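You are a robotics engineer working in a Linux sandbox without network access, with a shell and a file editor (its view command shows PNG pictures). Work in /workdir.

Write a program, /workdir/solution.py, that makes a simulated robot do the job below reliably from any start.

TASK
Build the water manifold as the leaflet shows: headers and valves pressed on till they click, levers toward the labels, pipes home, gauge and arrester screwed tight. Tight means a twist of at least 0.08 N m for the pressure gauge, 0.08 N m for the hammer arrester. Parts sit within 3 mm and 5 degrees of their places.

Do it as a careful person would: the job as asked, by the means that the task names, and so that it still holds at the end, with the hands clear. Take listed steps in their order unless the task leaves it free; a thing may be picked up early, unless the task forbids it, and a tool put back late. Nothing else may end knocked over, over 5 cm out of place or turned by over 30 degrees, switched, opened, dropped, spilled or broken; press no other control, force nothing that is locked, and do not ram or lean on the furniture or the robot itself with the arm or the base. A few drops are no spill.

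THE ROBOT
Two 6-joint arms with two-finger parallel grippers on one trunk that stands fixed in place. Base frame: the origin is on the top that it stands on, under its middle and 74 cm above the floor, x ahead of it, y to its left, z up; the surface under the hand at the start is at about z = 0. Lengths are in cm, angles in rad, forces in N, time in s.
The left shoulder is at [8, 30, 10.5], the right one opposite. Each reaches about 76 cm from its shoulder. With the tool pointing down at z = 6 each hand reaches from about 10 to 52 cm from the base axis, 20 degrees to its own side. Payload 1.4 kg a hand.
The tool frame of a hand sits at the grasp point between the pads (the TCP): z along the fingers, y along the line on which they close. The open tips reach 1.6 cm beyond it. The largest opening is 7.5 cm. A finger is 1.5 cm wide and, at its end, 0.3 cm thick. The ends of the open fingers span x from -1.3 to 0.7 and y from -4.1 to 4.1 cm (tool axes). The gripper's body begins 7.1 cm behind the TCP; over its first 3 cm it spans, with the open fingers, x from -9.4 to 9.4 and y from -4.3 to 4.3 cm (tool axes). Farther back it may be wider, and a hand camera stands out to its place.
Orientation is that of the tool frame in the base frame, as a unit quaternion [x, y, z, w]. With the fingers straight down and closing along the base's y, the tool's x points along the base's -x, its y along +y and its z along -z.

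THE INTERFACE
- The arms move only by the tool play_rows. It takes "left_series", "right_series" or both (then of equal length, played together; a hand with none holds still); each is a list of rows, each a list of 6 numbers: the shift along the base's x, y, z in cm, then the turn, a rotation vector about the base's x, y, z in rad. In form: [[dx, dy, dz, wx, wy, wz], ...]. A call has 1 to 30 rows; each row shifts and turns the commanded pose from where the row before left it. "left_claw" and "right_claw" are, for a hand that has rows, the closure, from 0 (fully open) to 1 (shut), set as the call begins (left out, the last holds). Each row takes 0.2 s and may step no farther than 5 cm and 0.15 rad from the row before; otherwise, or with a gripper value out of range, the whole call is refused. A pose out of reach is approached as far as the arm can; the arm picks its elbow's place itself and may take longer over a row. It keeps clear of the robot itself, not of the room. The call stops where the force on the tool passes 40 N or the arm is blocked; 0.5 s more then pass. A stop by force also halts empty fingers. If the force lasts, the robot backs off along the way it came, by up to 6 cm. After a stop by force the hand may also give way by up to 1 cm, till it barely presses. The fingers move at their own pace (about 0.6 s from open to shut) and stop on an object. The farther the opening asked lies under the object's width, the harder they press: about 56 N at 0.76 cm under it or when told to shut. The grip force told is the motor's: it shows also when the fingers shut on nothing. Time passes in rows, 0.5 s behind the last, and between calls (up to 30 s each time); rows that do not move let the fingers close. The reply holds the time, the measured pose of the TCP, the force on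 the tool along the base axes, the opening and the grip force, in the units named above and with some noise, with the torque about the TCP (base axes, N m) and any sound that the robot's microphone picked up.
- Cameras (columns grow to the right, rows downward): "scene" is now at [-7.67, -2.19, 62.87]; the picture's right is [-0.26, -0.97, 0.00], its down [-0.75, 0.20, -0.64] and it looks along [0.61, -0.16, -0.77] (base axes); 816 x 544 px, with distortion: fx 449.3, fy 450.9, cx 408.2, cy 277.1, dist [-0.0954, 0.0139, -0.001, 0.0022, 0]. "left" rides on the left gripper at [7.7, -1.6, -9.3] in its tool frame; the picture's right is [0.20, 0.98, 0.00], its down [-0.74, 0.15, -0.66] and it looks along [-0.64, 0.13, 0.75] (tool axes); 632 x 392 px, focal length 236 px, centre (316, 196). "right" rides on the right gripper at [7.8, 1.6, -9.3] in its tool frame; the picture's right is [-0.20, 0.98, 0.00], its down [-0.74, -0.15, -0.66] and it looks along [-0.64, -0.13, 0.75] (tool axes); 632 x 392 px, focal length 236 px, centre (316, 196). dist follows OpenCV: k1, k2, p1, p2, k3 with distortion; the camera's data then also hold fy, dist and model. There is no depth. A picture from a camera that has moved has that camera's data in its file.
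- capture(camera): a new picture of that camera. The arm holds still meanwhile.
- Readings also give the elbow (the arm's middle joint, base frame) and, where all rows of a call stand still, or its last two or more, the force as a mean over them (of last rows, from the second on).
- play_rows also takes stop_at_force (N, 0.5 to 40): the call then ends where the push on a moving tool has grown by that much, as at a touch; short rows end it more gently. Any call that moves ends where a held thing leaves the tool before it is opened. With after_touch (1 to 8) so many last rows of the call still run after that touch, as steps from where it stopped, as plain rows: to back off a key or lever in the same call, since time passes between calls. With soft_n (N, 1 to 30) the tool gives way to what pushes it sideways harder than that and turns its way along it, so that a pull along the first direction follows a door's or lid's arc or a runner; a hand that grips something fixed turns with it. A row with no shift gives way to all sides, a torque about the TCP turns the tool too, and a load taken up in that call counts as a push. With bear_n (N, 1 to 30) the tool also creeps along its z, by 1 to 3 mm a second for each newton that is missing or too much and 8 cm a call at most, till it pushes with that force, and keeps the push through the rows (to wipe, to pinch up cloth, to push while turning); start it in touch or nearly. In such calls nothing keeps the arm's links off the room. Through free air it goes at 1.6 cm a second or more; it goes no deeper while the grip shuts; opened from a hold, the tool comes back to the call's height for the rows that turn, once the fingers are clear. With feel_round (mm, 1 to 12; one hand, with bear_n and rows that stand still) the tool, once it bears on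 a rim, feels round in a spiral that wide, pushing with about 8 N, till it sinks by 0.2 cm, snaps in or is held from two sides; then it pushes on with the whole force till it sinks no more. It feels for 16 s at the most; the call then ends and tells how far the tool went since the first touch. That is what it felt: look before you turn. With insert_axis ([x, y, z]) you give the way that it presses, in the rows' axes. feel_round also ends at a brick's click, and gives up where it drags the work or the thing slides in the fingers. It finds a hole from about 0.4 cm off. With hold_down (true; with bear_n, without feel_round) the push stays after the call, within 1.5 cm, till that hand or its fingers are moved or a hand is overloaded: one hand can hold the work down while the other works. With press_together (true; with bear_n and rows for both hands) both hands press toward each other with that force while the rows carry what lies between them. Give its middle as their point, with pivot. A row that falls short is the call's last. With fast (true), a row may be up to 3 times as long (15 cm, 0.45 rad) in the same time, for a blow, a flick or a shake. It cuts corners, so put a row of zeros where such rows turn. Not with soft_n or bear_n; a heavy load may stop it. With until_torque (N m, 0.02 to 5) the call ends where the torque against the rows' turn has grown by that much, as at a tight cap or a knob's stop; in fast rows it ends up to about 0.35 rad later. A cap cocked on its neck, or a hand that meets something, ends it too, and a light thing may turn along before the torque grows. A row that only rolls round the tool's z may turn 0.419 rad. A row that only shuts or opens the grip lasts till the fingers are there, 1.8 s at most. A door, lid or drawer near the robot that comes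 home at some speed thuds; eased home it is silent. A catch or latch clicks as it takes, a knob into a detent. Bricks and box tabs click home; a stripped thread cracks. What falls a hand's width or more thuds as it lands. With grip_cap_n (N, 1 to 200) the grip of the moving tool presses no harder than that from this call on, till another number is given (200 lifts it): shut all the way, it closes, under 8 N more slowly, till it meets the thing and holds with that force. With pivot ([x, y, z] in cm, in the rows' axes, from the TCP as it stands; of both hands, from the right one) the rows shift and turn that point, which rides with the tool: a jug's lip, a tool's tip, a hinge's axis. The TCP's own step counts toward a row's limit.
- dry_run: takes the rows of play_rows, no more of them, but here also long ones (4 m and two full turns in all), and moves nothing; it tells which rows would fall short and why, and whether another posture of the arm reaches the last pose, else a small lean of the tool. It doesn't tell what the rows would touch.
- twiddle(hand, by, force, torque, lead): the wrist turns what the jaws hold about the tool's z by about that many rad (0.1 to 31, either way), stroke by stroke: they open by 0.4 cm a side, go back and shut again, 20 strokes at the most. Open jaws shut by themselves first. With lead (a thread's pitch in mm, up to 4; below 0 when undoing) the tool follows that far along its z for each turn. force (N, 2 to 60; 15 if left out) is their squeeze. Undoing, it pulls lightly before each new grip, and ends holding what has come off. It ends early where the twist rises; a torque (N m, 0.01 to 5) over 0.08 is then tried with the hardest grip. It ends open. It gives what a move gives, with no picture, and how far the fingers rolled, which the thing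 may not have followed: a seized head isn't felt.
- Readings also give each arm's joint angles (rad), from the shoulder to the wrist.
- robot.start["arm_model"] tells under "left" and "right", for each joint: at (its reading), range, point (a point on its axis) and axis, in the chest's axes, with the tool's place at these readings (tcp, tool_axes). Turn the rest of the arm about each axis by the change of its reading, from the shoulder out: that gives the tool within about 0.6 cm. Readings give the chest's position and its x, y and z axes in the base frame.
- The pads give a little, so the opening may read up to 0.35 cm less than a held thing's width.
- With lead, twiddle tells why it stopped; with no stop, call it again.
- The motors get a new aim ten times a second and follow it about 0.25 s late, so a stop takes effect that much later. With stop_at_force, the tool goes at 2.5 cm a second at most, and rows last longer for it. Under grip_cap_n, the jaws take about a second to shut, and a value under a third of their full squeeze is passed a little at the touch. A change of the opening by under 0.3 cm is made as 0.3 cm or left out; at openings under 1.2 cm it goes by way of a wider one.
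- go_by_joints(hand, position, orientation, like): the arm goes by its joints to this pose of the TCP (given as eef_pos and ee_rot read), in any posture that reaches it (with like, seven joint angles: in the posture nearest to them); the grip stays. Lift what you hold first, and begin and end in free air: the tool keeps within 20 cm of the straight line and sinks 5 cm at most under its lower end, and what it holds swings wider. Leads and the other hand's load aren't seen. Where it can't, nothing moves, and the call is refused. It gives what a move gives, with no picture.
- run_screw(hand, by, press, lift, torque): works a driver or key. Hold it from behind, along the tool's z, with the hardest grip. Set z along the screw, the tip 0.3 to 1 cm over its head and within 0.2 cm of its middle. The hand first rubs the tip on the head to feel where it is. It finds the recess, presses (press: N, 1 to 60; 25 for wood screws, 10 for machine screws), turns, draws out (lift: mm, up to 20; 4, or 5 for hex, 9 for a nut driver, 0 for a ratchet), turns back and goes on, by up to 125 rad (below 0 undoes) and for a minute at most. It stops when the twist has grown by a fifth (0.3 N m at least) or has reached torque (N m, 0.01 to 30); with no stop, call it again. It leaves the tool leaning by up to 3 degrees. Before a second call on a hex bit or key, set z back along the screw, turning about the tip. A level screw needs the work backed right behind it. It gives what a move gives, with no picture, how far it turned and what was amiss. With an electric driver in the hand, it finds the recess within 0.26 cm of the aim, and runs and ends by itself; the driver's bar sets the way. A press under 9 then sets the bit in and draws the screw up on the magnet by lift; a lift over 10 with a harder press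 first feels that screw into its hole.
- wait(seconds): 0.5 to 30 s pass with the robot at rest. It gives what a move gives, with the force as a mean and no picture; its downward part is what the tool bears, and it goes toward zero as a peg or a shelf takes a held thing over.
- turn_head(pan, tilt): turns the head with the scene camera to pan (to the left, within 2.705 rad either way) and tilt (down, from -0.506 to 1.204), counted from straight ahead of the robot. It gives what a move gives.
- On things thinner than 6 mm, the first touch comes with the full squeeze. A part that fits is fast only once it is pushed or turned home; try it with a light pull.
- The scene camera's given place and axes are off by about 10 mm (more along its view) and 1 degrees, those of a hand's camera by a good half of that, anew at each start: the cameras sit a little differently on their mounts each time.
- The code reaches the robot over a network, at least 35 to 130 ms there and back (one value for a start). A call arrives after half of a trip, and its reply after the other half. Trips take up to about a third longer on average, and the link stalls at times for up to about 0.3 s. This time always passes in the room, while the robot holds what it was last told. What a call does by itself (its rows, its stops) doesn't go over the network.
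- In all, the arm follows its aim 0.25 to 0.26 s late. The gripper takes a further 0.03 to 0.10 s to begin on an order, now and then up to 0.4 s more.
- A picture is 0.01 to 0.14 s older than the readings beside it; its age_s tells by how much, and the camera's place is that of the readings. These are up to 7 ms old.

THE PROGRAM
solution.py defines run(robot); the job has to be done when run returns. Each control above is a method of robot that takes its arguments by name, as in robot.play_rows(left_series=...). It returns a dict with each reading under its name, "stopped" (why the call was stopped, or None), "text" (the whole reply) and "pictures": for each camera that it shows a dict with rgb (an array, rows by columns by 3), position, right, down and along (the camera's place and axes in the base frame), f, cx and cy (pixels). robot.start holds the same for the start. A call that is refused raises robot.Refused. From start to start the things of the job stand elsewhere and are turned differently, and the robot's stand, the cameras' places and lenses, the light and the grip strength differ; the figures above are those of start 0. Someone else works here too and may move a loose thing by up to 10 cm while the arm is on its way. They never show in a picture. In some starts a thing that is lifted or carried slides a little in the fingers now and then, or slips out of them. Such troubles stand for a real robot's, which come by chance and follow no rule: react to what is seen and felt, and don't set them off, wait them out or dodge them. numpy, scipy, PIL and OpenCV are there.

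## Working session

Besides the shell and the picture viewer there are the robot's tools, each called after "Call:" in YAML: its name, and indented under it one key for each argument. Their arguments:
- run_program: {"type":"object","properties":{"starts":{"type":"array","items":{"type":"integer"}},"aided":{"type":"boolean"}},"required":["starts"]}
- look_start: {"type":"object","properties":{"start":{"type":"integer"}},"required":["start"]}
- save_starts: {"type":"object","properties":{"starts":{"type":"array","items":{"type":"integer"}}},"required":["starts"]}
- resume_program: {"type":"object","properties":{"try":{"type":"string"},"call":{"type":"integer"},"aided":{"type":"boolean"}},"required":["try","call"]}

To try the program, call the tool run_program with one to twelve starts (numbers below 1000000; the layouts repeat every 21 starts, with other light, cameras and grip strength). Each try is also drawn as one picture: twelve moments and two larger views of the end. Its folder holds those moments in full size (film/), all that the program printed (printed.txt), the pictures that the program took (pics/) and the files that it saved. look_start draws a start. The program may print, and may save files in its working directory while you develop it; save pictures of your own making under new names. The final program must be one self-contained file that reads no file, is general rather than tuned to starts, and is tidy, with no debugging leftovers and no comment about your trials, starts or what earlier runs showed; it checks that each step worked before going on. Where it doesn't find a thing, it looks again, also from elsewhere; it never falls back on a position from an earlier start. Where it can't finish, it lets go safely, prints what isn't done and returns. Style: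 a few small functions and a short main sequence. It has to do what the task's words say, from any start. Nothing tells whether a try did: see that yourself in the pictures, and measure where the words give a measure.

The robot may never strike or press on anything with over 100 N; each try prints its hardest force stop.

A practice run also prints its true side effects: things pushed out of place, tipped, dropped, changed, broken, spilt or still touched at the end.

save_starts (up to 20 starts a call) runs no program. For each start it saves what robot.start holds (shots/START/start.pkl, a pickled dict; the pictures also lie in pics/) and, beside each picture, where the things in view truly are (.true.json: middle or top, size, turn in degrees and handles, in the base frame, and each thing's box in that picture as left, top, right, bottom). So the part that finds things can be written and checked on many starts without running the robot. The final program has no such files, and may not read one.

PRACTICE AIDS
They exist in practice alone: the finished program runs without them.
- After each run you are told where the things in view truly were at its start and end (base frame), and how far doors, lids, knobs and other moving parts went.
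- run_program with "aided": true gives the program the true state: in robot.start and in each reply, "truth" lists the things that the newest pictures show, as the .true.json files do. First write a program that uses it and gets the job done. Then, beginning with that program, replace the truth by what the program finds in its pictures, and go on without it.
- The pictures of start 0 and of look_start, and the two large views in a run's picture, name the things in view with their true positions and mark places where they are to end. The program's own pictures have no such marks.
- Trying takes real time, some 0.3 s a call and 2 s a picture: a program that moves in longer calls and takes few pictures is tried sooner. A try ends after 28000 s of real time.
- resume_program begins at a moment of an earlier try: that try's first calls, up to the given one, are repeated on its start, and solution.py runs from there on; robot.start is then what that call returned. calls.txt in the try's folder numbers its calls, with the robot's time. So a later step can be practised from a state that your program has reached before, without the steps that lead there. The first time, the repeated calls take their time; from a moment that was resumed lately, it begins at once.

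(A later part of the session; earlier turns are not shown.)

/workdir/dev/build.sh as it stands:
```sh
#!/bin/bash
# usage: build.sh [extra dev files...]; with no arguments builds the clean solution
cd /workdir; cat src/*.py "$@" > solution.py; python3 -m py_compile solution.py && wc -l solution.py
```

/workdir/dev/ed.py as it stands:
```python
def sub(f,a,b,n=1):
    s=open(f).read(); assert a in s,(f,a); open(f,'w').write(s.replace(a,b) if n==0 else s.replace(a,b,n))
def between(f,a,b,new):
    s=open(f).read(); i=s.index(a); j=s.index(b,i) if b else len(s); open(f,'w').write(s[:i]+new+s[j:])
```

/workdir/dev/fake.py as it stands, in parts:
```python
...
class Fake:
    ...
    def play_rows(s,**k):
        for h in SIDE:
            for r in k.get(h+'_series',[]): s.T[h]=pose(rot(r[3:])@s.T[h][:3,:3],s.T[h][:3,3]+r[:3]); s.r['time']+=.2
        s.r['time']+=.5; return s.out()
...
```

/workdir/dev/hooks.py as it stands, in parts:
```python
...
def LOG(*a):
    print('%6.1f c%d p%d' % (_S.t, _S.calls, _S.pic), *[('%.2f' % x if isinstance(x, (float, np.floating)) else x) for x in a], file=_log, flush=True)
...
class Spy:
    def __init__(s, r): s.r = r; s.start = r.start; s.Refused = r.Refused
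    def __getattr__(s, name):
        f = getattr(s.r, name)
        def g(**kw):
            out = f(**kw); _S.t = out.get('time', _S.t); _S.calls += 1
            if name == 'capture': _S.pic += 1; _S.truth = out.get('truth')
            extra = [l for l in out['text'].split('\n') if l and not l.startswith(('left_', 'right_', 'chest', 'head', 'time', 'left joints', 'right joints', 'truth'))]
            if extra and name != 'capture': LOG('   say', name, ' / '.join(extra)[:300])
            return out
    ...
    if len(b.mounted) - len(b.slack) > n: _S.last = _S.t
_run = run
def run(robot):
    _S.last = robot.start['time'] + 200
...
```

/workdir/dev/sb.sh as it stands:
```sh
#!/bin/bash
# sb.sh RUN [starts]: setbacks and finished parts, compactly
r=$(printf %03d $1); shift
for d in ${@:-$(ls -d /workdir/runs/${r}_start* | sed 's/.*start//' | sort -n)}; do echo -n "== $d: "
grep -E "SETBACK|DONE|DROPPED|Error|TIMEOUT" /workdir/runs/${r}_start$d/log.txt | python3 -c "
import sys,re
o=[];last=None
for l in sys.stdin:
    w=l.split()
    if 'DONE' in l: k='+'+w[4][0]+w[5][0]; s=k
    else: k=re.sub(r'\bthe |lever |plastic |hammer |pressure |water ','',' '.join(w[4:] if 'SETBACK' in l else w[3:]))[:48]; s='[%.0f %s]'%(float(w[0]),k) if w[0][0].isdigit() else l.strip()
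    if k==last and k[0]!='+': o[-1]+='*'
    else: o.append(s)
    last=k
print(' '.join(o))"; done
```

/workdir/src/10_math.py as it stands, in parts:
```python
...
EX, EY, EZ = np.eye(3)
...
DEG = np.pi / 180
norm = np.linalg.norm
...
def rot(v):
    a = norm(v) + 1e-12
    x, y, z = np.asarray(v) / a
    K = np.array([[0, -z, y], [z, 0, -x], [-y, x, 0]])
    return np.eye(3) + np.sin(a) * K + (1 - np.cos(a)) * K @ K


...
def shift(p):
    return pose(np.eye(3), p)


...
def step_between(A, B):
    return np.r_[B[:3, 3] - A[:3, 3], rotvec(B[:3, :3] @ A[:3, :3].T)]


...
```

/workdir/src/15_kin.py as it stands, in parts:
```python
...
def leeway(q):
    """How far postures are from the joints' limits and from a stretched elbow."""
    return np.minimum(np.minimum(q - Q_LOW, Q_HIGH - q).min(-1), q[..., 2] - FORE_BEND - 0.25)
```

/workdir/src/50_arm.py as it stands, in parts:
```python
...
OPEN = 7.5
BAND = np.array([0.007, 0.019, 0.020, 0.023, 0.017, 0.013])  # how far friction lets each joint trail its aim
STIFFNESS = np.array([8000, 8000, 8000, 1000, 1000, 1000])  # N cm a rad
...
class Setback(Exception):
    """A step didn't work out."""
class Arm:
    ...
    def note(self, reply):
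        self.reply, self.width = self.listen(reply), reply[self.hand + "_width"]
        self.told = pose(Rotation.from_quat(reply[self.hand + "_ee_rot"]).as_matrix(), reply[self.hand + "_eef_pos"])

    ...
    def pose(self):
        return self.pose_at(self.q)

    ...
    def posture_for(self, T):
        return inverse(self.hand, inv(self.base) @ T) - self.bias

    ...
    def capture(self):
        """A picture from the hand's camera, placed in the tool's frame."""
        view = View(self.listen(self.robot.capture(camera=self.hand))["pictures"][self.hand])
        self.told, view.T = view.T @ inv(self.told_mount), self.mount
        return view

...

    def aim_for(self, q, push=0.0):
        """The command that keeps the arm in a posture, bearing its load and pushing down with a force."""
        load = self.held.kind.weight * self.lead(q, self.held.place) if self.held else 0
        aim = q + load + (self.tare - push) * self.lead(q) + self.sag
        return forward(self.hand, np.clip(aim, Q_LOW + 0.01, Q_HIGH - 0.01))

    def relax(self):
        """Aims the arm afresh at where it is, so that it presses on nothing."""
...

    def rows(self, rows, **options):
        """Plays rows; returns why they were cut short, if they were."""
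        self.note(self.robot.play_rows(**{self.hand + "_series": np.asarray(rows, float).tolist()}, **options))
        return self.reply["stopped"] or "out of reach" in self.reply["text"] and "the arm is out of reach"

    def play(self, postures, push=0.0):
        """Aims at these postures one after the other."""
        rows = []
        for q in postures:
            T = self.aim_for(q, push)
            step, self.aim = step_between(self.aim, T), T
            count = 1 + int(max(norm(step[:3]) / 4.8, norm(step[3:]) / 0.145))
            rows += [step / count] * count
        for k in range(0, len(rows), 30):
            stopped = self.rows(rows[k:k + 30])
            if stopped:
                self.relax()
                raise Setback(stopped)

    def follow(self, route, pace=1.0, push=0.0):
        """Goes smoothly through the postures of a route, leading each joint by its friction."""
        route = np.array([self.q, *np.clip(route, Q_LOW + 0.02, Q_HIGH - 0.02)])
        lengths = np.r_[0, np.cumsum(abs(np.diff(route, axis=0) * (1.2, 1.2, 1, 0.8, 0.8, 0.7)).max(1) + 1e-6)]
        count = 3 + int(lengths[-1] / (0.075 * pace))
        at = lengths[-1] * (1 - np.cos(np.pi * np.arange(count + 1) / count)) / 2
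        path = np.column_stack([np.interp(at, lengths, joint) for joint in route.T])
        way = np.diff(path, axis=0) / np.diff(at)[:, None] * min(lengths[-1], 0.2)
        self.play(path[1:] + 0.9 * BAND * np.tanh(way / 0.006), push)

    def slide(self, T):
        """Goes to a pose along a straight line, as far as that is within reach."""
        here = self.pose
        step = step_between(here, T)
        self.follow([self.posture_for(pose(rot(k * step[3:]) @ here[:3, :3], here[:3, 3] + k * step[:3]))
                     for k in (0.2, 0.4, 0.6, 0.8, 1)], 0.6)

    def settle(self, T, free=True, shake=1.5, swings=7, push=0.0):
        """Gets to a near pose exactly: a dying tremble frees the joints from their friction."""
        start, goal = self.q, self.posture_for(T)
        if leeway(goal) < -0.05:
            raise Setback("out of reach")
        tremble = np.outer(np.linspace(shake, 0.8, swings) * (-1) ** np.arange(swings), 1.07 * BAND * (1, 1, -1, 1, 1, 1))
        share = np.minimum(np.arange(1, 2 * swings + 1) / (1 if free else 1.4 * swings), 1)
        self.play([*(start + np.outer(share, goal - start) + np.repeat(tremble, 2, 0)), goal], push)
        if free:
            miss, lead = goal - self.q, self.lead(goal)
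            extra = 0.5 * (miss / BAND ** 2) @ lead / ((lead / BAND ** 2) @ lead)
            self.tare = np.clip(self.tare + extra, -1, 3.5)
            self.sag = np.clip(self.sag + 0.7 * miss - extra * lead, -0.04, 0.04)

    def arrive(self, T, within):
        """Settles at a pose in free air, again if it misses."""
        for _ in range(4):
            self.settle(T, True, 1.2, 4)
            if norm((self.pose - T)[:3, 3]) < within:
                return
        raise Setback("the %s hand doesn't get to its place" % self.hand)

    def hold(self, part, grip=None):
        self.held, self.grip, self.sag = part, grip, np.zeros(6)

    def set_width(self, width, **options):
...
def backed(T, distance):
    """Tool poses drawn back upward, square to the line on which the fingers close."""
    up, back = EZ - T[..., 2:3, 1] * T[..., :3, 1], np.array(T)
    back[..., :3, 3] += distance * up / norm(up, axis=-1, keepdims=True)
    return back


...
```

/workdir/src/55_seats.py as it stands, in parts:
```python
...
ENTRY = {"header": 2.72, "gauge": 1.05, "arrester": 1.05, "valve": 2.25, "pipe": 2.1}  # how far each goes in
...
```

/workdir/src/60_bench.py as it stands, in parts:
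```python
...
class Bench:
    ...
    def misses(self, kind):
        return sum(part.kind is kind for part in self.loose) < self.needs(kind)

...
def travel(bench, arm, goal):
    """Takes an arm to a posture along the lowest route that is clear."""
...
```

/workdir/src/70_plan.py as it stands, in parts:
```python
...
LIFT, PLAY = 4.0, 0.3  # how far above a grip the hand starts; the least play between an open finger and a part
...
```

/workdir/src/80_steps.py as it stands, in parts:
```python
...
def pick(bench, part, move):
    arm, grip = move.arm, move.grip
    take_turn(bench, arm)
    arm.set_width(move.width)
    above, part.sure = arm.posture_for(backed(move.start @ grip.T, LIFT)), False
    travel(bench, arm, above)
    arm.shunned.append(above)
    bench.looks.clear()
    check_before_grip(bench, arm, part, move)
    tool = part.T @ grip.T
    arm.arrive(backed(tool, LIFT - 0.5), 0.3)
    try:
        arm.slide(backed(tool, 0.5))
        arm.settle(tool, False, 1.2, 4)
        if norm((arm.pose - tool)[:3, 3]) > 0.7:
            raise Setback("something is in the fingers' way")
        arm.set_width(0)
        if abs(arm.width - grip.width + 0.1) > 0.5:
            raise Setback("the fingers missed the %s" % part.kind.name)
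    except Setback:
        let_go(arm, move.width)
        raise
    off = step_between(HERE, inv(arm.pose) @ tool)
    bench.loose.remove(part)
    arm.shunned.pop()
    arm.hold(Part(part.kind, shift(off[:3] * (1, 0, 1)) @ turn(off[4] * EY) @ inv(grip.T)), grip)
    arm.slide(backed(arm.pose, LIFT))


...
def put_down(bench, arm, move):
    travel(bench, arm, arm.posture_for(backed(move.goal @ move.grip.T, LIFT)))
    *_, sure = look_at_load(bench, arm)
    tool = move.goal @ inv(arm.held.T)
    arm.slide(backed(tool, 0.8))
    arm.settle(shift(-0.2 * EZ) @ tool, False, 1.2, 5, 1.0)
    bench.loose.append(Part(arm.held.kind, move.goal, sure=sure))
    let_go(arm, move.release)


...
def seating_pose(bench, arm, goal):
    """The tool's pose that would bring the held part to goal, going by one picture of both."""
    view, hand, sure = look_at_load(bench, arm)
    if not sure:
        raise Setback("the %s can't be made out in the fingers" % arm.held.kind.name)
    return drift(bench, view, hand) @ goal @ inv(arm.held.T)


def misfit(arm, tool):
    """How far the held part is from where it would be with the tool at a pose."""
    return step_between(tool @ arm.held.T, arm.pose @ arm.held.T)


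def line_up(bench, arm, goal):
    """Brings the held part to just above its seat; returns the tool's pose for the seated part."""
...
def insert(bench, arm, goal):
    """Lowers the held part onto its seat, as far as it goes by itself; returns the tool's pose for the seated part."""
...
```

```bash
cd /workdir; ls runs | tail -12; dev/sb.sh 18; grep -n -B6 -A2 "SETBACK the arm is out of reach" runs/018_start9/log.txt | grep -v "stops so far" | cut -c1-330 | head -40
```

```text
016_start2
017_start5
018_start1
018_start11
018_start12
018_start13
018_start2
018_start5
018_start6
018_start9
019_start1
019_start13
== 1: [203 out of reach] +hw +cw [409 stopped in row 7 (left hand): held thing left to] [410 DROPPED [47.31 30.17 9.67]] [495 something is in fingers' way]* +ha [699 arm is out of reach] [744 arrester isn't on its stud] +pg +pg [1135 something is in fingers' way] [1224 arrester didn't go in]**
== 2: [258 hot header isn't where it was] [333 stopped in row 3 (right hand): arm was blocked; ] +hw +cw +ha +ha [894 gauge didn't go in]* +pg +pg [1204 something is in fingers' way]* [1281 stopped in row 6 (left hand): held thing left to] [1282 DROPPED [23.45 9.42 5.81]] +rl [1498 red valve isn't where it was] +rl +bl +bl +bl [2078 arm is out of reach] +bl +rp [2366 stopped in row 2 (right hand): force on tool pas] [2411 stopped in row 4 (right hand): arm was blocked; ] [2445 stopped in row 3 (right hand): arm was blocked; ] [2479 stopped in row 3 (right hand): arm was blocked (] [2509 stopped in row 3 (right hand): arm was blocked; ] [2543 stopped in row 3 (right hand): arm was blocked (]** [2644 stopped in row 3 (right hand): arm was blocked; ] [2677 stopped in row 3 (right hand): arm was blocked (]** [2783 fingers missed red pipe] [2854 stopped in row 4 (right hand):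 arm was blocked; ]* [2916 blue pipe didn't go in] [2951 stopped in row 3 (right hand): arm was blocked; ]* [2991 TIMEOUT] if step and _S.t - _S.last > 700: LOG('TIMEOUT'); raise KeyboardInterrupt
== 5: [188 something is in fingers' way] [210 stopped in row 5 (left hand): arm was blocked (f] [231 something is in fingers' way]* +hw +cw +ha [597 arm is out of reach] +ha [794 gauge isn't where it was] [908 gauge didn't go in]***** +pg +pg [1228 something is in fingers' way]* [1352 DROPPED [ 16.69 -45.72 5.26]] [1411 stopped in row 12 (right hand): held thing left ] [1412 DROPPED [23.8 -3.98 21. ]] [1556 something is in fingers' way] +rl +rl [1961 blue valve didn't go in] +bl [2032 something is in fingers' way] [2138 stopped in row 9 (left hand): held thing left to] [2139 DROPPED [23.7 3.11 17.6 ]] +bl +bl [2703 blue valve isn't where it was]** [3254 TIMEOUT] if step and _S.t - _S.last > 700: LOG('TIMEOUT'); raise KeyboardInterrupt
== 6: +hw [254 stopped in row 9 (left hand): held thing left to] [255 DROPPED [37.61 9.26 17.43]] +cw [385 something is in fingers' way]* [585 arrester didn't go in]* +ha +ha [854 gauge isn't where it was]*** [940 stopped in row 1 (left hand): held thing left to] [941 DROPPED [28.24 27.62 6.08]] [973 arm is out of reach] [974 no place to look from]**
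== 9: +hw +cw +ha +ha [818 gauge didn't go in] +pg +pg +rl [1485 red valve isn't what it seemed] [1614 something is in fingers' way] [1665 arm is out of reach]***********
== 11: +hw +cw +ha +ha [763 gauge didn't go in]**** +pg +pg +rl [1251 no place to look from]***************************
== 12: [260 something is in fingers' way] [347 stopped in row 7 (right hand): held thing left t] [348 DROPPED [26.77 0.69 14.27]] [426 hot header can't be lined up] [474 stopped in row 3 (left hand): arm was blocked; c] [503 hot header can't be lined up] +hw +cw +ha [754 arm is out of reach] +ha [972 right hand doesn't get to its place]* [1053 out of reach] [1098 something is in fingers' way] [1172 gauge didn't go in] +pg +pg [1423 fingers missed red valve] [1424 no place to look from]*****************************
== 13: +hw +cw [456 arrester didn't go in]****** +ha +ha [847 something is in fingers' way]** [1049 gauge didn't go in] +pg +pg +rl [1430 red valve isn't where it was] +rl [1601 no place to look from]***************************************************************
740-1648.6 c637 p145    held est-true [-0.23 -0.37  0.22] true [53.2, -51.1, 5.0] yaw 37.00 tilt 91
741-1648.6 c637 p145 PLAN red lever valve [ 54.16 -52.2    5.22] right steps 3 h[0.  0.  3.4] w7.5/7.5 tilt 38->42 to [ 15. -42.   1.] up0 cost 0.0 cpu 4.79
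742-1659.6 c638 p145  travel right [ 14.88 -45.49   6.53] miss [0.09 -0.08 0.12|-0.9 -0.1 0.4] cpu 0.20
743-1659.6 c639 p146    load [0.76, 0.75, 0.71, 0.27] 4 0.76 151 [0.03 0.00 0.02|0.1 0.0 -0.1]
744-1659.6 c639 p146    held est-true [-0.24 -0.34  0.13] true [14.6, -44.7, 5.0] yaw 4.00 tilt 89
745-1663.7 c641 p146    say play_rows right hand out of reach, approached as far as the arm can: row 7 (row 7: the arm would meet the robot's body; short by 0.6 cm and 0.052 rad)
746:1664.6 c642 p146 SETBACK the arm is out of reach
747-1665.4 c643 p146  width 0 -> 6.76 grip 51.10
748-1665.4 c644 p147    load [0.79, 0.81, 0.72, 0.62] 4 0.79 151 [-0.01 0.01 -0.00|-0.0 0.0 0.3]
749-1665.4 c644 p147    held est-true [-0.29 -0.27  0.12] true [14.3, -43.8, 1.6] yaw -13.00 tilt 93
750-1665.4 c644 p147 PLAN red lever valve [ 15.26 -44.51   1.72] right steps 3 h[0.  0.  3.4] w7.5/7.5 tilt 41->42 to [ 15. -42.   1.] up0 cost 0.0 cpu 4.97
751-1672.4 c645 p147  travel right [ 14.87 -45.32   6.56] miss [0.07 0.09 0.12|0.1 -0.2 0.1] cpu 0.05
752-1672.4 c646 p148    load [0.77, 0.79, 0.74, 0.19] 4 0.77 150 [0.00 -0.00 0.01|0.1 -0.0 -0.2]
753-1672.4 c646 p148    held est-true [-0.23 -0.19  0.19] true [14.6, -44.7, 5.0] yaw 2.00 tilt 90
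754-1674.4 c647 p148    say play_rows right hand out of reach, approached as far as the arm can: row 5 (row 5: the arm would meet the robot's body; short by 0.3 cm and 0.0 rad)
755:1675.3 c648 p148 SETBACK the arm is out of reach
756-1676.2 c649 p148  width 0 -> 6.76 grip 50.90
757-1676.2 c650 p149    load [0.82, 0.8, 0.72, 0.27] 4 0.82 151 [-0.00 0.00 -0.01|-0.1 0.0 -0.1]
758-1676.2 c650 p149    held est-true [-0.28 -0.26  0.15] true [14.6, -44.5, 2.0] yaw -4.00 tilt 91
759-1676.2 c650 p149 PLAN red lever valve [ 15.56 -45.2    2.15] right steps 3 h[0.  0.  3.4] w7.5/7.5 tilt 42->42 to [ 15. -42.   1.] up0 cost 0.0 cpu 5.17
760-1683.2 c651 p149  travel right [ 14.88 -45.41   6.42] miss [0.08 0.03 -0.01|-0.3 -0.2 0.1] cpu 0.05
761-1683.2 c652 p150    load [0.79, 0.76, 0.69, 0.27] 4 0.79 151 [0.01 -0.00 0.01|0.1 0.0 -0.0]
762-1683.2 c652 p150    held est-true [-0.27 -0.15  0.1 ] true [14.6, -44.7, 4.9] yaw 0.00 tilt 90
763-1687.3 c654 p150    say play_rows right hand out of reach, approached as far as the arm can: row 7 (row 7: the arm would meet the robot's body; short by 0.4 cm and 0.052 rad)
764:1688.1 c655 p150 SETBACK the arm is out of reach
765-1689.0 c656 p150  width 0 -> 6.76 grip 50.90
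766-1689.0 c657 p151    load [0.84, 0.82, 0.56, 0.75] 4 0.84 151 [-0.00 0.00 0.01|0.0 0.0 0.3]
767-1689.0 c657 p151    held est-true [-0.25 -0.24  0.12] true [14.5, -44.2, 1.3] yaw -9.00 tilt 92
768-1689.0 c657 p151 PLAN red lever valve [ 15.5  -44.88   1.42] right steps 3 h[0.  0.  3.4] w7.5/7.5 tilt 42->42 to [ 15. -42.   1.] up0 cost 0.0 cpu 4.58
769-1695.4 c658 p151  travel right [ 14.8  -45.53   6.47] miss [-0.01 -0.10 0.01|-0.3 0.1 -0.4] cpu 0.04
770-1695.4 c659 p152    load [0.76, 0.75, 0.67, 0.12] 4 0.76 151 [-0.01 -0.01 0.00|0.1 -0.0 -0.2]
771-1695.4 c659 p152    held est-true [-0.27 -0.26  0.15] true [14.5, -44.7, 4.9] yaw -1.00 tilt 90
772-1699.5 c661 p152    say play_rows right hand out of reach, approached as far as the arm can: row 7 (row 7: the arm would meet the robot's body; short by 0.5 cm and 0.07 rad)
773:1700.4 c662 p152 SETBACK the arm is out of reach
774-1701.4 c663 p152  width 0 -> 6.76 grip 51.00
775-1701.4 c664 p153    load [0.77, 0.75, 0.55, 0.71] 4 0.77 151 [-0.00 0.00 0.00|0.0 0.0 0.3]
776-1701.4 c664 p153    held est-true [-0.28 -0.26  0.14] true [14.3, -44.4, 1.3] yaw -11.00 tilt 93
777-1701.4 c664 p153 PLAN red lever valve [ 15.27 -45.1    1.44] right steps 3 h[0.  0.  3.4] w7.5/7.5 tilt 41->42 to [ 15. -42.   1.] up0 cost 0.0 cpu 4.61
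778-1707.8 c665 p153  travel right [ 14.88 -45.5    6.5 ] miss [0.08 -0.08 0.05|-0.1 -0.1 -0.1] cpu 0.04
779-1707.8 c666 p154    load [0.79, 0.75, 0.69, 0.21] 4 0.79 150 [-0.00 -0.00 -0.00|0.1 -0.0 -0.2]
```

```bash
cd /workdir; grep -h "out of reach, approached" runs/018_start*/log.txt | sed -E 's/ c[0-9]+ p[0-9]+ +say play_rows//; s/hand out of reach, approached as far as the arm can//' | cut -c1-170 | awk 'NR<=30' | grep -v "^1[67]..\.. right" ; echo; for s in 1 2 5 6 12; do grep -B3 "SETBACK the arm is out of reach" runs/018_start$s/log.txt | grep -v say | cut -c1-150; done; grep -h "was blocked" runs/018_start*/log.txt | grep SETBACK | cut -c1-220 | awk 'NR<=5'
```

```text
 692.1 right : row 5 (row 5: joint 4 at its end (1 is at the shoulder); short by 0.2 cm and 0.052 rad)
  90.2 right : row 18 (row 18: the arm would meet the robot's body; short by 0.5 cm and 0.087 rad)
 752.8 right : row 11 (row 11: joint 4 at its end (1 is at the shoulder); short by 0.8 cm and 0.035 rad) / stops so far: 1
  89.8 right : row 28 (row 28: the arm would meet the robot's body; short by 0.3 cm and 0.105 rad)
2078.3 right : row 16 (row 16: the arm would meet the robot's body; short by 0.4 cm and 0.07 rad) / stops so far: 1
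 596.0 right : row 19 (row 19: joint 4 at its end (1 is at the shoulder); short by 3.5 cm and 0.122 rad) / stops so far: 1
 968.9 left : row 2 (row 2: the arm would meet the robot's body; short by 0.9 cm and 0.0 rad)
  86.9 right : row 25 (row 25: the arm would meet the robot's body; short by 0.5 cm and 0.105 rad)
 103.4 right : row 11 (row 11: the arm would meet the robot's body; short by 0.3 cm and 0.105 rad)

 682.1 c284 p71  travel right [ 45.71 -11.24  17.22] miss [0.35 -0.19 1.08|-1.5 -3.1 -0.4] cpu 0.59
 694.6 c291 p71  width 4.80 -> 4.79 grip 0.00
 699.0 c292 p71 SETBACK the arm is out of reach
2068.3 c864 p175    held est-true [-0.28  0.06 -0.01] true [16.9, -21.2, 5.5] yaw -169.00 tilt 100
2068.3 c864 p175 PLAN blue lever valve [ 17.51 -21.16   5.49] right steps 3 h[-0.5 -0.1  4.9] w5.4/5.0 tilt 1->9 to [ 23. -22.   2.] up0 cost 0.0 cpu 
2078.3 c865 p175 SETBACK the arm is out of reach
 596.8 c282 p71 SETBACK the arm is out of reach
 967.8 c411 p96  settle left miss [-0.01 0.01 0.08|0.5 -0.1 0.1] F [-1.1, -1.4, -1.0] tare 0.71
 971.4 c415 p96  width 3.95 -> 3.99 grip 0.00
 973.3 c416 p96 SETBACK the arm is out of reach
 753.7 c341 p94 SETBACK the arm is out of reach
 474.0 c202 p55 SETBACK stopped in row 3 (left hand): the arm was blocked; the commanded pose is now the measured one
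 332.6 c131 p38 SETBACK stopped in row 3 (right hand): the arm was blocked; the commanded pose is now the measured one
2411.4 c1025 p212 SETBACK stopped in row 4 (right hand): the arm was blocked; the commanded pose is now the measured one
2444.9 c1046 p217 SETBACK stopped in row 3 (right hand): the arm was blocked; the commanded pose is now the measured one
2478.8 c1067 p222 SETBACK stopped in row 3 (right hand): the arm was blocked (hand on something outside); the commanded pose is now the measured one
```

```bash
cd /workdir; python3 - <<'E'
import sys; sys.path.insert(0,'dev')
from ed import *
f='src/50_arm.py'
sub(f,'BAND = np.array([0.007, 0.019, 0.020, 0.023, 0.017, 0.013])  # how far friction lets each joint trail its aim','BAND = np.array([0.0075, 0.0186, 0.018, 0.0185, 0.017, 0.0125])  # how far friction lets each joint trail its aim')
sub(f,'''    def aim_for(self''','''    def band(self, q):
        """How far friction lets the joints trail their aims in a posture; it grows with the load on them."""
        load = 0.17 * self.held.kind.weight * abs(self.lead(q)) if self.held else np.zeros(6)
        return BAND + (0, max(0.0193 * np.sin(q[1]), -0.006) + load[1], load[2], 0, 0, 0)

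    def aim_for(self''')
between(f,'    def rows(self','    def follow(','''    def rows(self, rows, **options):
        """Plays rows; returns why they were stopped, if they were."""
        self.note(self.robot.play_rows(**{self.hand + "_series": np.asarray(rows, float).tolist()}, **options))
        return self.reply["stopped"]

    def play(self, postures, push=0.0):
        """Aims at these postures one after the other."""
        aims = [self.aim_for(q, push) for q in postures]
        while aims:
            rows = []
            while aims and len(rows) < 30:
                step = step_between(self.aim, aims[0])
                count = 1 + int(max(norm(step[:3]) / 4.8, norm(step[3:]) / 0.145))
                rows.append(step / count)
                self.aim = aims.pop(0) if count == 1 else pose(rot(rows[-1][3:]) @ self.aim[:3, :3], self.aim[:3, 3] + rows[-1][:3])
            stopped = self.rows(rows)
            if stopped or "out of reach" in self.reply["text"]:
                self.relax()
            if stopped:
                raise Setback(stopped)

''')
sub(f,'self.play(path[1:] + 0.9 * BAND * np.tanh(way / 0.006), push)','self.play([q + 0.95 * self.band(q) * np.tanh(v / 0.006) for q, v in zip(path[1:], way)], push)')
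between(f,'    def settle(','    def arrive(','''    def settle(self, T, free=True, shake=1.5, swings=7, push=0.0):
        """Gets to a near pose exactly: a dying tremble frees the joints from their friction. In free air, what it
        still misses by is put down to the arm's weight."""
        goal = self.posture_for(T)
        if leeway(goal) < -0.05:
            raise Setback("out of reach")
        band = self.band(goal)
        tremble = np.outer(np.linspace(shake, 0.85, swings) * (-1) ** np.arange(swings), 1.15 * band * (1, 1, -1, 1, 1, 1))
        self.play([*(goal + np.repeat(tremble, 2, 0)), goal], push)
        if free:
            miss, lead = goal - self.q, self.lead(goal)
            extra = 0.5 * (miss / band ** 2) @ lead / ((lead / band ** 2) @ lead)
            self.tare = np.clip(self.tare + extra, -1, 3.5)
            self.sag = np.clip(self.sag + 0.7 * miss - extra * lead, -0.04, 0.04)

    def lower(self, T, push=0.0):
        """Goes down to a pose at which it may touch something; returns by how much it misses."""
        self.slide(backed(T, 0.2))
        for _ in range(3):
            self.settle(T, False, 1.15, 4, push)
            if norm((self.pose - T)[:3, 3]) < 0.2:
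                break
        return norm((self.pose - T)[:3, 3])

''')
f='src/80_steps.py'
sub(f,'''        arm.slide(backed(tool, 0.5))
        arm.settle(tool, False, 1.2, 4)
        if norm((arm.pose - tool)[:3, 3]) > 0.7:''','''        if arm.lower(tool) > 0.6:''')
sub(f,'''    arm.slide(backed(tool, 0.8))
    arm.settle(shift(-0.2 * EZ) @ tool, False, 1.2, 5, 1.0)
''','''    arm.lower(shift(-0.1 * EZ) @ tool, 1.0)
''')
E
cat > dev/ex8.py <<'E'

_rng = np.random.default_rng(1)
def v_feel(w, n):
    def f(arm, tool, entry):
        arm.settle(shift((entry - 0.2) * EZ) @ tool, False, 1.15, 4)
        LOG('  before', misfit(arm, tool)[:3], misfit(arm, tool)[3:] / DEG)
        arm.rows([np.zeros(6)] * 2, bear_n=n, feel_round=w, insert_axis=[0, 0, -1])
        LOG('  after', misfit(arm, tool)[:3], misfit(arm, tool)[3:] / DEG, arm.reply[arm.hand + '_force'])
        arm.relax()
    return f
def v_trem(amp, count=14):
    def f(arm, tool, entry):
        qs = []
        for k, h in enumerate(np.linspace(entry + 0.3, entry - 0.7, count)):
            q = arm.posture_for(shift(h * EZ) @ tool)
            s = -s if k % 2 else _rng.choice([-1, 1], 6)
            qs += [q + amp * arm.band(q) * s] * 2
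        arm.play(qs + [q])
        LOG('  after', misfit(arm, tool)[:3], misfit(arm, tool)[3:] / DEG, arm.reply[arm.hand + '_force'])
        arm.settle(shift(0.2 * EZ) @ tool, False, 1.15, 4, 1.0)
    return f
VAR = [('feel3', v_feel(3, 6)), ('trem1.25', v_trem(1.25)), ('feel6', v_feel(6, 6)), ('trem1.7', v_trem(1.7))]
_fit_on = fit_on
def fit_on(bench, arm, move, seat):
    for rep in range(4):
        for name, f in VAR:
            travel(bench, arm, arm.posture_for(backed(move.goal @ move.grip.T, LIFT))) if rep == 0 and name == VAR[0][0] else 0
            try:
                tool, entry = line_up(bench, arm, move.goal), ENTRY[arm.held.kind.family]
                t0 = _S.t; f(arm, tool, entry); t1 = _S.t
                tool = seating_pose(bench, arm, move.goal)
                LOG('RESULT', name, misfit(arm, tool)[:3], misfit(arm, tool)[3:] / DEG, 'dt', t1 - t0)
            except Setback as s: LOG('RESULT', name, 'SETBACK', s)
            arm.slide(shift((entry + 0.8) * EZ) @ tool)
    raise KeyboardInterrupt
E
sed -i "s/if extra and name != 'capture'/extra = [l for l in extra if not l.startswith('stops so far')]\n            if extra and name != 'capture'/" dev/hooks.py
dev/build.sh dev/hooks.py dev/ex8.py; for s in 11 13 5; do echo $s; grep -E " CK |DONE|PLAN" runs/018_start$s/log.txt | awk '$1<900' | cut -c1-130 | tail -22 | grep -B3 -A1 -m1 -E "PLAN (pressure|hammer).*steps 1 " ; done
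```

```text
1871 solution.py
11
 341.1 c142 p44 PLAN hammer arrester [23.83 -0.33  2.13] right steps 2 h[0.  0.  4.8] w4.5/4.5 tilt 36->54 to [ 24. -10.   1.] up1
 375.4 c155 p46 PLAN hammer arrester [24.32  0.15  6.6 ] right steps 2 h[0.  0.  4.8] w4.5/4.5 tilt 38->53 to [ 24. -10.   1.] up1
 392.5 c162 p47 CK 162
 392.5 c162 p47 PLAN hammer arrester [ 23.74 -10.33   5.6 ] right steps 1 h[0.  0.  4.8] w4.5/4.5 tilt 18->18 to [ 44. -14.   5.] 
 419.9 c174 p49 PLAN hammer arrester [ 24.04 -10.27   9.76] right steps 1 h[0.  0.  4.8] w4.5/4.5 tilt 19->18 to [ 44. -14.   5.] 
13
 344.7 c146 p47 PLAN hammer arrester [48.97 23.2   2.27] left steps 2 h[0.  0.  4.8] w4.5/4.5 tilt 38->54 to [ 22. -15.   1.] up1 
 365.6 c158 p49 PLAN hammer arrester [48.88 22.97  5.57] left steps 2 h[0.  0.  4.8] w4.5/4.5 tilt 38->54 to [ 22. -15.   1.] up1 
 386.0 c166 p50 CK 166
 386.0 c166 p50 PLAN hammer arrester [ 22.34 -15.17   5.6 ] right steps 1 h[0.  0.  4.8] w4.5/4.5 tilt 18->18 to [ 43. -13.   5.] 
 426.1 c179 p52 PLAN hammer arrester [ 22.62 -15.28   9.78] right steps 1 h[0.  0.  4.8] w4.5/4.5 tilt 18->18 to [ 43. -13.   5.] 
5
 478.2 c230 p59 PLAN hammer arrester [44.82 29.06  2.18] left steps 2 h[0.  0.  6.6] w4.3/4.5 tilt 28->63 to [24. -5.  1.] up1 cos
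 496.8 c240 p61 PLAN hammer arrester [44.61 28.98  5.57] left steps 2 h[0.  0.  6.6] w4.5/4.5 tilt 27->63 to [23.  5.  1.] up1 cos
 516.5 c248 p62 CK 248
 516.5 c248 p62 PLAN hammer arrester [23.46  4.72  5.6 ] right steps 1 h[0.  0.  4.8] w4.5/4.5 tilt 18->18 to [ 44. -13.   5.] up1
 550.0 c261 p64 PLAN hammer arrester [24.47  4.19  9.24] right steps 1 h[0.  0.  4.8] w4.5/4.5 tilt 19->19 to [ 44. -13.   5.] up1
```

```bash
cd /workdir; grep -E " CK |PLAN" runs/018_start11/log.txt | awk '$1>560 && $1<770' | cut -c1-140; grep -E " CK |PLAN" runs/018_start2/log.txt | awk '$1>2150 && $1<2380' | cut -c1-140;  head -3 runs/018_start13/calls.txt; sed -n '165,169p' runs/018_start13/calls.txt; cat dev/resume.txt
```

```text
 635.7 c257 p57 CK 257
 649.5 c262 p58 CK 262
 649.5 c262 p58 PLAN pressure gauge [22.89 31.69  3.25] left steps 2 h[0.  0.  3.5] w7.0/7.0 tilt 3->0 to [24. 10.  1.] up1 cost 0.4 cpu 1.7
 667.4 c272 p60 PLAN pressure gauge [22.61 31.77  6.99] left steps 2 h[0.  0.  3.5] w7.0/7.0 tilt 4->1 to [24. 10.  1.] up1 cost 0.0 cpu 1.5
 682.3 c279 p61 CK 279
 682.3 c279 p61 PLAN pressure gauge [23.92  9.67  3.2 ] right steps 1 h[0.  0.  3.5] w7.0/7.0 tilt 0->0 to [ 34. -24.   5.] up1 cost 0.3 cpu
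 722.8 c294 p63 PLAN pressure gauge [24.08  9.17  6.92] right steps 1 h[0.  0.  3.5] w7.0/7.0 tilt 1->0 to [ 34. -24.   5.] up1 cost 0.0 cpu
 764.1 c314 p71 PLAN pressure gauge [ 33.65 -24.65  12.01] right steps 1 h[0.  0.  3.5] w7.0/7.0 tilt 1->0 to [ 34. -24.   5.] up1 cost 0.0 
2154.1 c894 p180 CK 894
2154.1 c894 p180 PLAN blue lever valve [ 23.58 -15.11   4.3 ] right steps 1 h[0.  0.  5.4] w4.3/4.3 tilt 9->9 to [ 34. -18.   5.] up1 cost 0
2182.0 c906 p182 PLAN blue lever valve [ 24.28 -14.89   8.57] right steps 1 h[0.  0.  5.4] w4.3/4.3 tilt 9->9 to [ 34. -18.   5.] up1 cost 0
2221.4 c925 p187 CK 925
2221.4 c925 p187 PLAN red plastic pipe [ 48.32 -47.4    5.44] right steps 1 h[0.  0.  5.6] w3.1/3.6 tilt 30->27 to [44. -2. 10.] up1 cost 0.
2244.2 c936 p189 PLAN red plastic pipe [ 48.56 -47.85   9.12] right steps 1 h[0.  0.  5.6] w3.6/3.6 tilt 31->28 to [44. -2. 10.] up1 cost 0.
2284.1 c958 p196 CK 958
2296.2 c964 p197 CK 964
2296.2 c964 p197 PLAN red plastic pipe [ 48.34 -41.57   5.43] right steps 1 h[0.  0.  7.4] w3.6/3.6 tilt 27->27 to [44. -7. 10.] up1 cost 0.
2320.3 c976 p199 PLAN red plastic pipe [ 48.41 -41.64   9.04] right steps 1 h[0.  0.  7.4] w3.6/3.6 tilt 26->27 to [44. -7. 10.] up1 cost 0.
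2366.3 c1003 p207 PLAN red plastic pipe [48.03 -5.09 14.13] right steps 1 h[0.  0.  7.4] w3.6/3.6 tilt 21->29 to [44. -7. 10.] up1 cost 0.0 
1 0.8 s go_by_joints
2 1.6 s go_by_joints
3 1.7 s capture
165 384.4 s play_rows
166 386.0 s play_rows
167 395.8 s play_rows
168 401.2 s play_rows
169 402.2 s play_rows
013_start1/ck152.pkl
```

```bash
cd /workdir; echo "018_start13/ck166.pkl 018_start11/ck279.pkl 018_start2/ck964.pkl" > dev/resume.txt
```

```text
(no output)
```

Call:
resume_program:
  try: "018_start13"
  call: 166
  aided: true

```text
start 13: the program ran to its end; ended at 386 s after 0 calls; force stops 0; side effects: none; picture: runs/020_start13/film.png
truly, at the start (base frame, cm): blue plastic pipe middle [40.8, -35.0, 5.4], turned -90.0 degrees; blue plastic pipe middle [40.8, -41.0, 5.4], turned -90.0 degrees; blue plastic pipe middle [40.8, -47.0, 5.4], turned -90.0 degrees; white plastic pipe middle [47.8, -35.0, 5.4], turned -90.0 degrees; red plastic pipe middle [47.8, -41.0, 5.4], turned -90.0 degrees; red plastic pipe middle [47.8, -47.0, 5.4], turned -90.0 degrees; cold water header middle [39.5, 33.3, 3.7], turned 7.0 degrees; pressure gauge middle [19.7, 1.8, 3.2], turned -135.0 degrees; blue lever valve middle [22.9, -28.7, 2.0], turned -38.0 degrees; blue lever valve middle [18.9, -56.4, 1.1], turned -120.0 degrees; blue lever valve middle [14.4, -32.9, 1.1], turned -160.0 degrees; blue lever valve middle [34.2, -34.0, 2.0], turned -176.0 degrees; hot water header middle [32.0, 22.9, 2.5], turned -18.0 degrees; hammer arrester middle [49.6, 22.7, 2.2], turned 154.0 degrees; red lever valve middle [37.8, -55.2, 1.7], turned -29.0 degrees; red lever valve middle [34.8, -50.4, 2.0], turned -61.0 degrees
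truly, at the end (base frame, cm): blue plastic pipe middle [40.8, -35.0, 5.4], turned -90.0 degrees; blue plastic pipe middle [40.8, -41.0, 5.4], turned -90.0 degrees; blue plastic pipe middle [40.8, -47.0, 5.4], turned -90.0 degrees; white plastic pipe middle [47.8, -35.0, 5.4], turned -90.0 degrees; red plastic pipe middle [47.8, -41.0, 5.4], turned -90.0 degrees; red plastic pipe middle [47.8, -47.0, 5.4], turned -90.0 degrees; cold water header middle [32.8, -9.5, 4.6], turned -90.0 degrees; pressure gauge middle [19.7, 1.8, 3.2], turned -135.0 degrees; blue lever valve middle [18.9, -56.4, 1.1], turned -120.0 degrees; blue lever valve middle [14.4, -32.9, 1.1], turned -160.0 degrees; blue lever valve middle [34.2, -34.0, 2.0], turned -176.0 degrees; hot water header middle [42.8, -4.0, 4.6], turned -90.0 degrees; hammer arrester middle [22.7, -15.3, 5.6], turned -149.0 degrees; red lever valve middle [37.8, -55.2, 1.7], turned -29.0 degrees; red lever valve middle [34.8, -50.4, 2.0], turned -61.0 degrees; manifold mounting plate middle [36.3, -10.0, 2.7], turned -90.0 degrees
in SIDE]
                                    ~~~^^^^^^^^^^^^^
  File "solution.py", line 692, in __init__
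    self.told_mount = self.mount = inv(self.told) @ View(robot.start["pictures"][hand]).T
                                                         ~~~~~~~~~~~~~~~~~~~~~~~^^^^^^
KeyError: 'left'
```

Call:
resume_program:
  try: "018_start11"
  call: 279
  aided: true

```text
start 11: the program ran to its end; ended at 682 s after 0 calls; force stops 0; side effects: none; picture: runs/021_start11/film.png
truly, at the start (base frame, cm): blue plastic pipe middle [40.8, -35.0, 5.4], turned -90.0 degrees; blue plastic pipe middle [40.8, -41.0, 5.4], turned -90.0 degrees; blue plastic pipe middle [40.8, -47.0, 5.4], turned -90.0 degrees; white plastic pipe middle [47.8, -35.0, 5.4], turned -90.0 degrees; red plastic pipe middle [47.8, -41.0, 5.4], turned -90.0 degrees; red plastic pipe middle [47.8, -47.0, 5.4], turned -90.0 degrees; cold water header middle [36.1, 13.5, 3.7], turned 0.0 degrees; pressure gauge middle [21.5, 32.0, 3.2], turned 156.0 degrees; blue lever valve middle [28.0, -42.6, 2.0], turned -62.0 degrees; blue lever valve middle [17.5, -19.2, 1.7], turned 133.0 degrees; blue lever valve middle [27.8, -47.5, 2.0], turned 121.0 degrees; blue lever valve middle [50.5, -22.5, 2.0], turned 73.0 degrees; hot water header middle [36.1, 20.5, 3.7], turned 0.0 degrees; hammer arrester middle [50.8, 28.3, 2.1], turned -103.0 degrees; red lever valve middle [53.8, -43.8, 1.7], turned -7.0 degrees; red lever valve middle [41.7, -56.9, 1.5], turned -134.0 degrees
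truly, at the end (base frame, cm): blue plastic pipe middle [40.8, -35.0, 5.4], turned -90.0 degrees; blue plastic pipe middle [40.8, -41.0, 5.4], turned -90.0 degrees; blue plastic pipe middle [40.8, -47.0, 5.4], turned -90.0 degrees; white plastic pipe middle [47.8, -35.0, 5.4], turned -90.0 degrees; red plastic pipe middle [47.8, -41.0, 5.4], turned -90.0 degrees; red plastic pipe middle [47.8, -47.0, 5.4], turned -90.0 degrees; cold water header middle [32.8, -9.5, 4.6], turned -90.0 degrees; pressure gauge middle [22.8, 10.0, 3.2], turned 101.0 degrees; blue lever valve middle [28.0, -42.6, 2.0], turned -62.0 degrees; blue lever valve middle [17.4, -19.2, 1.7], turned 133.0 degrees; blue lever valve middle [27.7, -47.5, 2.0], turned 121.0 degrees; blue lever valve middle [50.5, -22.5, 2.0], turned 73.0 degrees; hot water header middle [42.8, -4.0, 4.6], turned -90.0 degrees; hammer arrester middle [42.8, -13.0, 9.8], turned -172.0 degrees; red lever valve middle [53.8, -43.8, 1.7], turned -7.0 degrees; red lever valve middle [41.7, -56.9, 1.4], turned -133.0 degrees
in SIDE]
                                    ~~~^^^^^^^^^^^^^
  File "solution.py", line 692, in __init__
    self.told_mount = self.mount = inv(self.told) @ View(robot.start["pictures"][hand]).T
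                                                         ~~~~~~~~~~~~~~~~~~~~~~~^^^^^^
KeyError: 'left'
```

```bash
cd /workdir; python3 - <<'E'
import sys; sys.path.insert(0,'dev')
from ed import *
sub('dev/hooks.py',"    def __init__(s, r): s.r = r; s.start = r.start; s.Refused = r.Refused","""    def __init__(s, r):
        s.r = r; s.start = dict(r.start); s.Refused = r.Refused
        if 'left' not in s.start.get('pictures', {}): s.start['pictures'] = {h: r.capture(camera=h)['pictures'][h] for h in ('left', 'right')}""")
sub('dev/hooks.py',"_run = run\n","""_stand_clear = stand_clear
def stand_clear(b):
    import sys
    if sys.exc_info()[0] is not KeyboardInterrupt: _stand_clear(b)
_run = run
""")
E
dev/build.sh dev/hooks.py dev/ex8.py
```

```text
1877 solution.py
```

Call:
resume_program:
  try: "018_start13"
  call: 166
  aided: true

```text
start 13: the program ran to its end; ended at 881 s after 202 calls; force stops 0; side effects: pipe arrester is still touched; picture: runs/022_start13/film.png
truly, at the start (base frame, cm): blue plastic pipe middle [40.8, -35.0, 5.4], turned -90.0 degrees; blue plastic pipe middle [40.8, -41.0, 5.4], turned -90.0 degrees; blue plastic pipe middle [40.8, -47.0, 5.4], turned -90.0 degrees; white plastic pipe middle [47.8, -35.0, 5.4], turned -90.0 degrees; red plastic pipe middle [47.8, -41.0, 5.4], turned -90.0 degrees; red plastic pipe middle [47.8, -47.0, 5.4], turned -90.0 degrees; cold water header middle [39.5, 33.3, 3.7], turned 7.0 degrees; pressure gauge middle [19.7, 1.8, 3.2], turned -135.0 degrees; blue lever valve middle [22.9, -28.7, 2.0], turned -38.0 degrees; blue lever valve middle [18.9, -56.4, 1.1], turned -120.0 degrees; blue lever valve middle [14.4, -32.9, 1.1], turned -160.0 degrees; blue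 lever valve middle [34.2, -34.0, 2.0], turned -176.0 degrees; hot water header middle [32.0, 22.9, 2.5], turned -18.0 degrees; hammer arrester middle [49.6, 22.7, 2.2], turned 154.0 degrees; red lever valve middle [37.8, -55.2, 1.7], turned -29.0 degrees; red lever valve middle [34.8, -50.4, 2.0], turned -61.0 degrees
truly, at the end (base frame, cm): blue plastic pipe middle [40.9, -35.0, 5.4], turned -90.0 degrees; blue plastic pipe middle [40.9, -41.0, 5.4], turned -90.0 degrees; blue plastic pipe middle [40.9, -47.0, 5.4], turned -90.0 degrees; white plastic pipe middle [47.9, -35.0, 5.4], turned -90.0 degrees; red plastic pipe middle [47.9, -41.0, 5.4], turned -90.0 degrees; red plastic pipe middle [47.9, -47.0, 5.4], turned -90.0 degrees; cold water header middle [32.8, -9.5, 4.6], turned -90.0 degrees; pressure gauge middle [19.7, 1.8, 3.2], turned -135.0 degrees; blue lever valve middle [22.9, -28.7, 2.0], turned -38.0 degrees; blue lever valve middle [18.9, -56.4, 1.1], turned -120.0 degrees; blue lever valve middle [14.4, -32.9, 1.1], turned -160.0 degrees; blue lever valve middle [34.3, -34.0, 2.0], turned -175.0 degrees; hot water header middle [42.9, -4.0, 4.7], turned -90.0 degrees; hammer arrester middle [43.2, -13.0, 12.1], turned -151.0 degrees; red lever valve middle [34.8, -50.3, 2.0], turned -61.0 degrees; manifold mounting plate middle [36.3, -10.0, 2.7], turned -90.0 degrees
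ench, arm, seats.get(arm.held.kind))
  File "solution.py", line 1676, in deliver
    return fit_on(bench, arm, move, seat) if move.final else put_down(bench, arm, move)
           ~~~~~~^^^^^^^^^^^^^^^^^^^^^^^^
  File "solution.py", line 1877, in fit_on
    raise KeyboardInterrupt
KeyboardInterrupt
```

```bash
cd /workdir; grep RESULT runs/022_start13/log.txt | cut -c1-150; grep -E "say|before|after" runs/022_start13/log.txt | cut -c1-300 | head -14
```

```text
 469.2 c193 p58 RESULT feel3 [ 0.08 -0.08  0.5 ] [-0.03 -0.66  0.85] dt 21.40
 494.6 c206 p64 RESULT trem1.25 [ 0.01 -0.08  0.52] [-0.04  0.23 -0.23] dt 9.60
 538.7 c223 p71 RESULT feel6 [ 0.06 -0.09  0.51] [-0.12 -0.35  0.97] dt 21.50
 565.0 c237 p77 RESULT trem1.7 [ 0.03 -0.07  0.52] [-0.    0.01 -0.07] dt 10.70
 608.7 c254 p84 RESULT feel3 [ 0.2  -0.07  0.52] [-0.48 -3.08 -1.  ] dt 21.10
 641.6 c271 p91 RESULT trem1.25 [-0.02 -0.07  0.56] [-0.01 -0.07 -0.05] dt 10.10
 669.1 c279 p94 RESULT feel6 [ 0.4  -0.06  0.49] [-1.01 -2.85 -1.99] dt 21.80
 691.8 c291 p99 RESULT trem1.7 [ 0.09 -0.04  0.53] [-0.14 -0.01 -0.09] dt 10.80
 721.7 c301 p103 RESULT feel3 [ 0.26 -0.07  0.42] [-0.14 -3.19 -0.53] dt 21.70
 744.5 c313 p108 RESULT trem1.25 [ 0.12 -0.09  0.52] [-0.08 -0.48 -0.02] dt 10.40
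 771.9 c321 p111 RESULT feel6 [ 0.26 -0.09  0.41] [ 0.14 -2.63 -0.79] dt 22.00
 788.0 c329 p114 RESULT trem1.7 [ 0.18 -0.1   0.48] [ 0.02 -0.5  -0.19] dt 10.60
 815.1 c337 p117 RESULT feel3 [ 0.15 -0.06  0.44] [ 0.23 -1.01  0.12] dt 21.80
 831.4 c345 p120 RESULT trem1.25 [ 0.12 -0.08  0.53] [-0.1  -0.36 -0.09] dt 10.90
 858.9 c353 p123 RESULT feel6 [ 0.41 -0.11  0.37] [-0.46 -4.38 -0.12] dt 22.10
 879.3 c363 p127 RESULT trem1.7 [0.41 0.02 0.96] [ 0.71 -1.04 -0.25] dt 11.10
 450.8 c190 p57   before [-0.   -0.08  0.82] [-0.05  0.04  0.  ]
 468.4 c191 p57    say play_rows the right tool went since the first touch: [0.0, -0.01, -0.01]
 468.4 c191 p57   after [ 0.2  -0.07  0.39] [ 0.77 -1.82  0.6 ] [0.9, 1.1, 9.2]
 492.2 c204 p63   after [ 0.08 -0.09  0.49] [-0.09 -0.19 -0.07] [-2.3, -1.4, -2.5]
 519.6 c220 p70   before [-0.06 -0.04  1.06] [ 0.09 -0.11 -0.06]
 537.9 c221 p70    say play_rows the right tool went since the first touch: [0.03, 0.0, -0.02]
 537.9 c221 p70   after [ 0.17 -0.1   0.29] [ 0.17 -0.81  0.77] [-1.8, 3.7, 13.4]
 562.4 c235 p76   after [ 0.05 -0.07  0.47] [-0.15 -0.    0.14] [-1.3, -1.0, 0.8]
 577.3 c244 p80    say play_rows heard: pop
 590.0 c251 p83   before [-0.03 -0.08  0.9 ] [-0.1  -0.04 -0.06]
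 607.8 c252 p83    say play_rows the right tool went since the first touch: [-0.03, 0.02, -0.06]
 607.8 c252 p83   after [0.15 0.29 0.35] [ 0.34 -4.03 -1.26] [0.4, -4.8, 5.8]
 639.2 c269 p90   after [-0.01 -0.09  0.57] [-0.19  0.02 -0.15] [1.6, 1.2, -0.1]
 650.3 c276 p93   before [-0.03 -0.04  0.76] [-0.16 -0.   -0.03]
```

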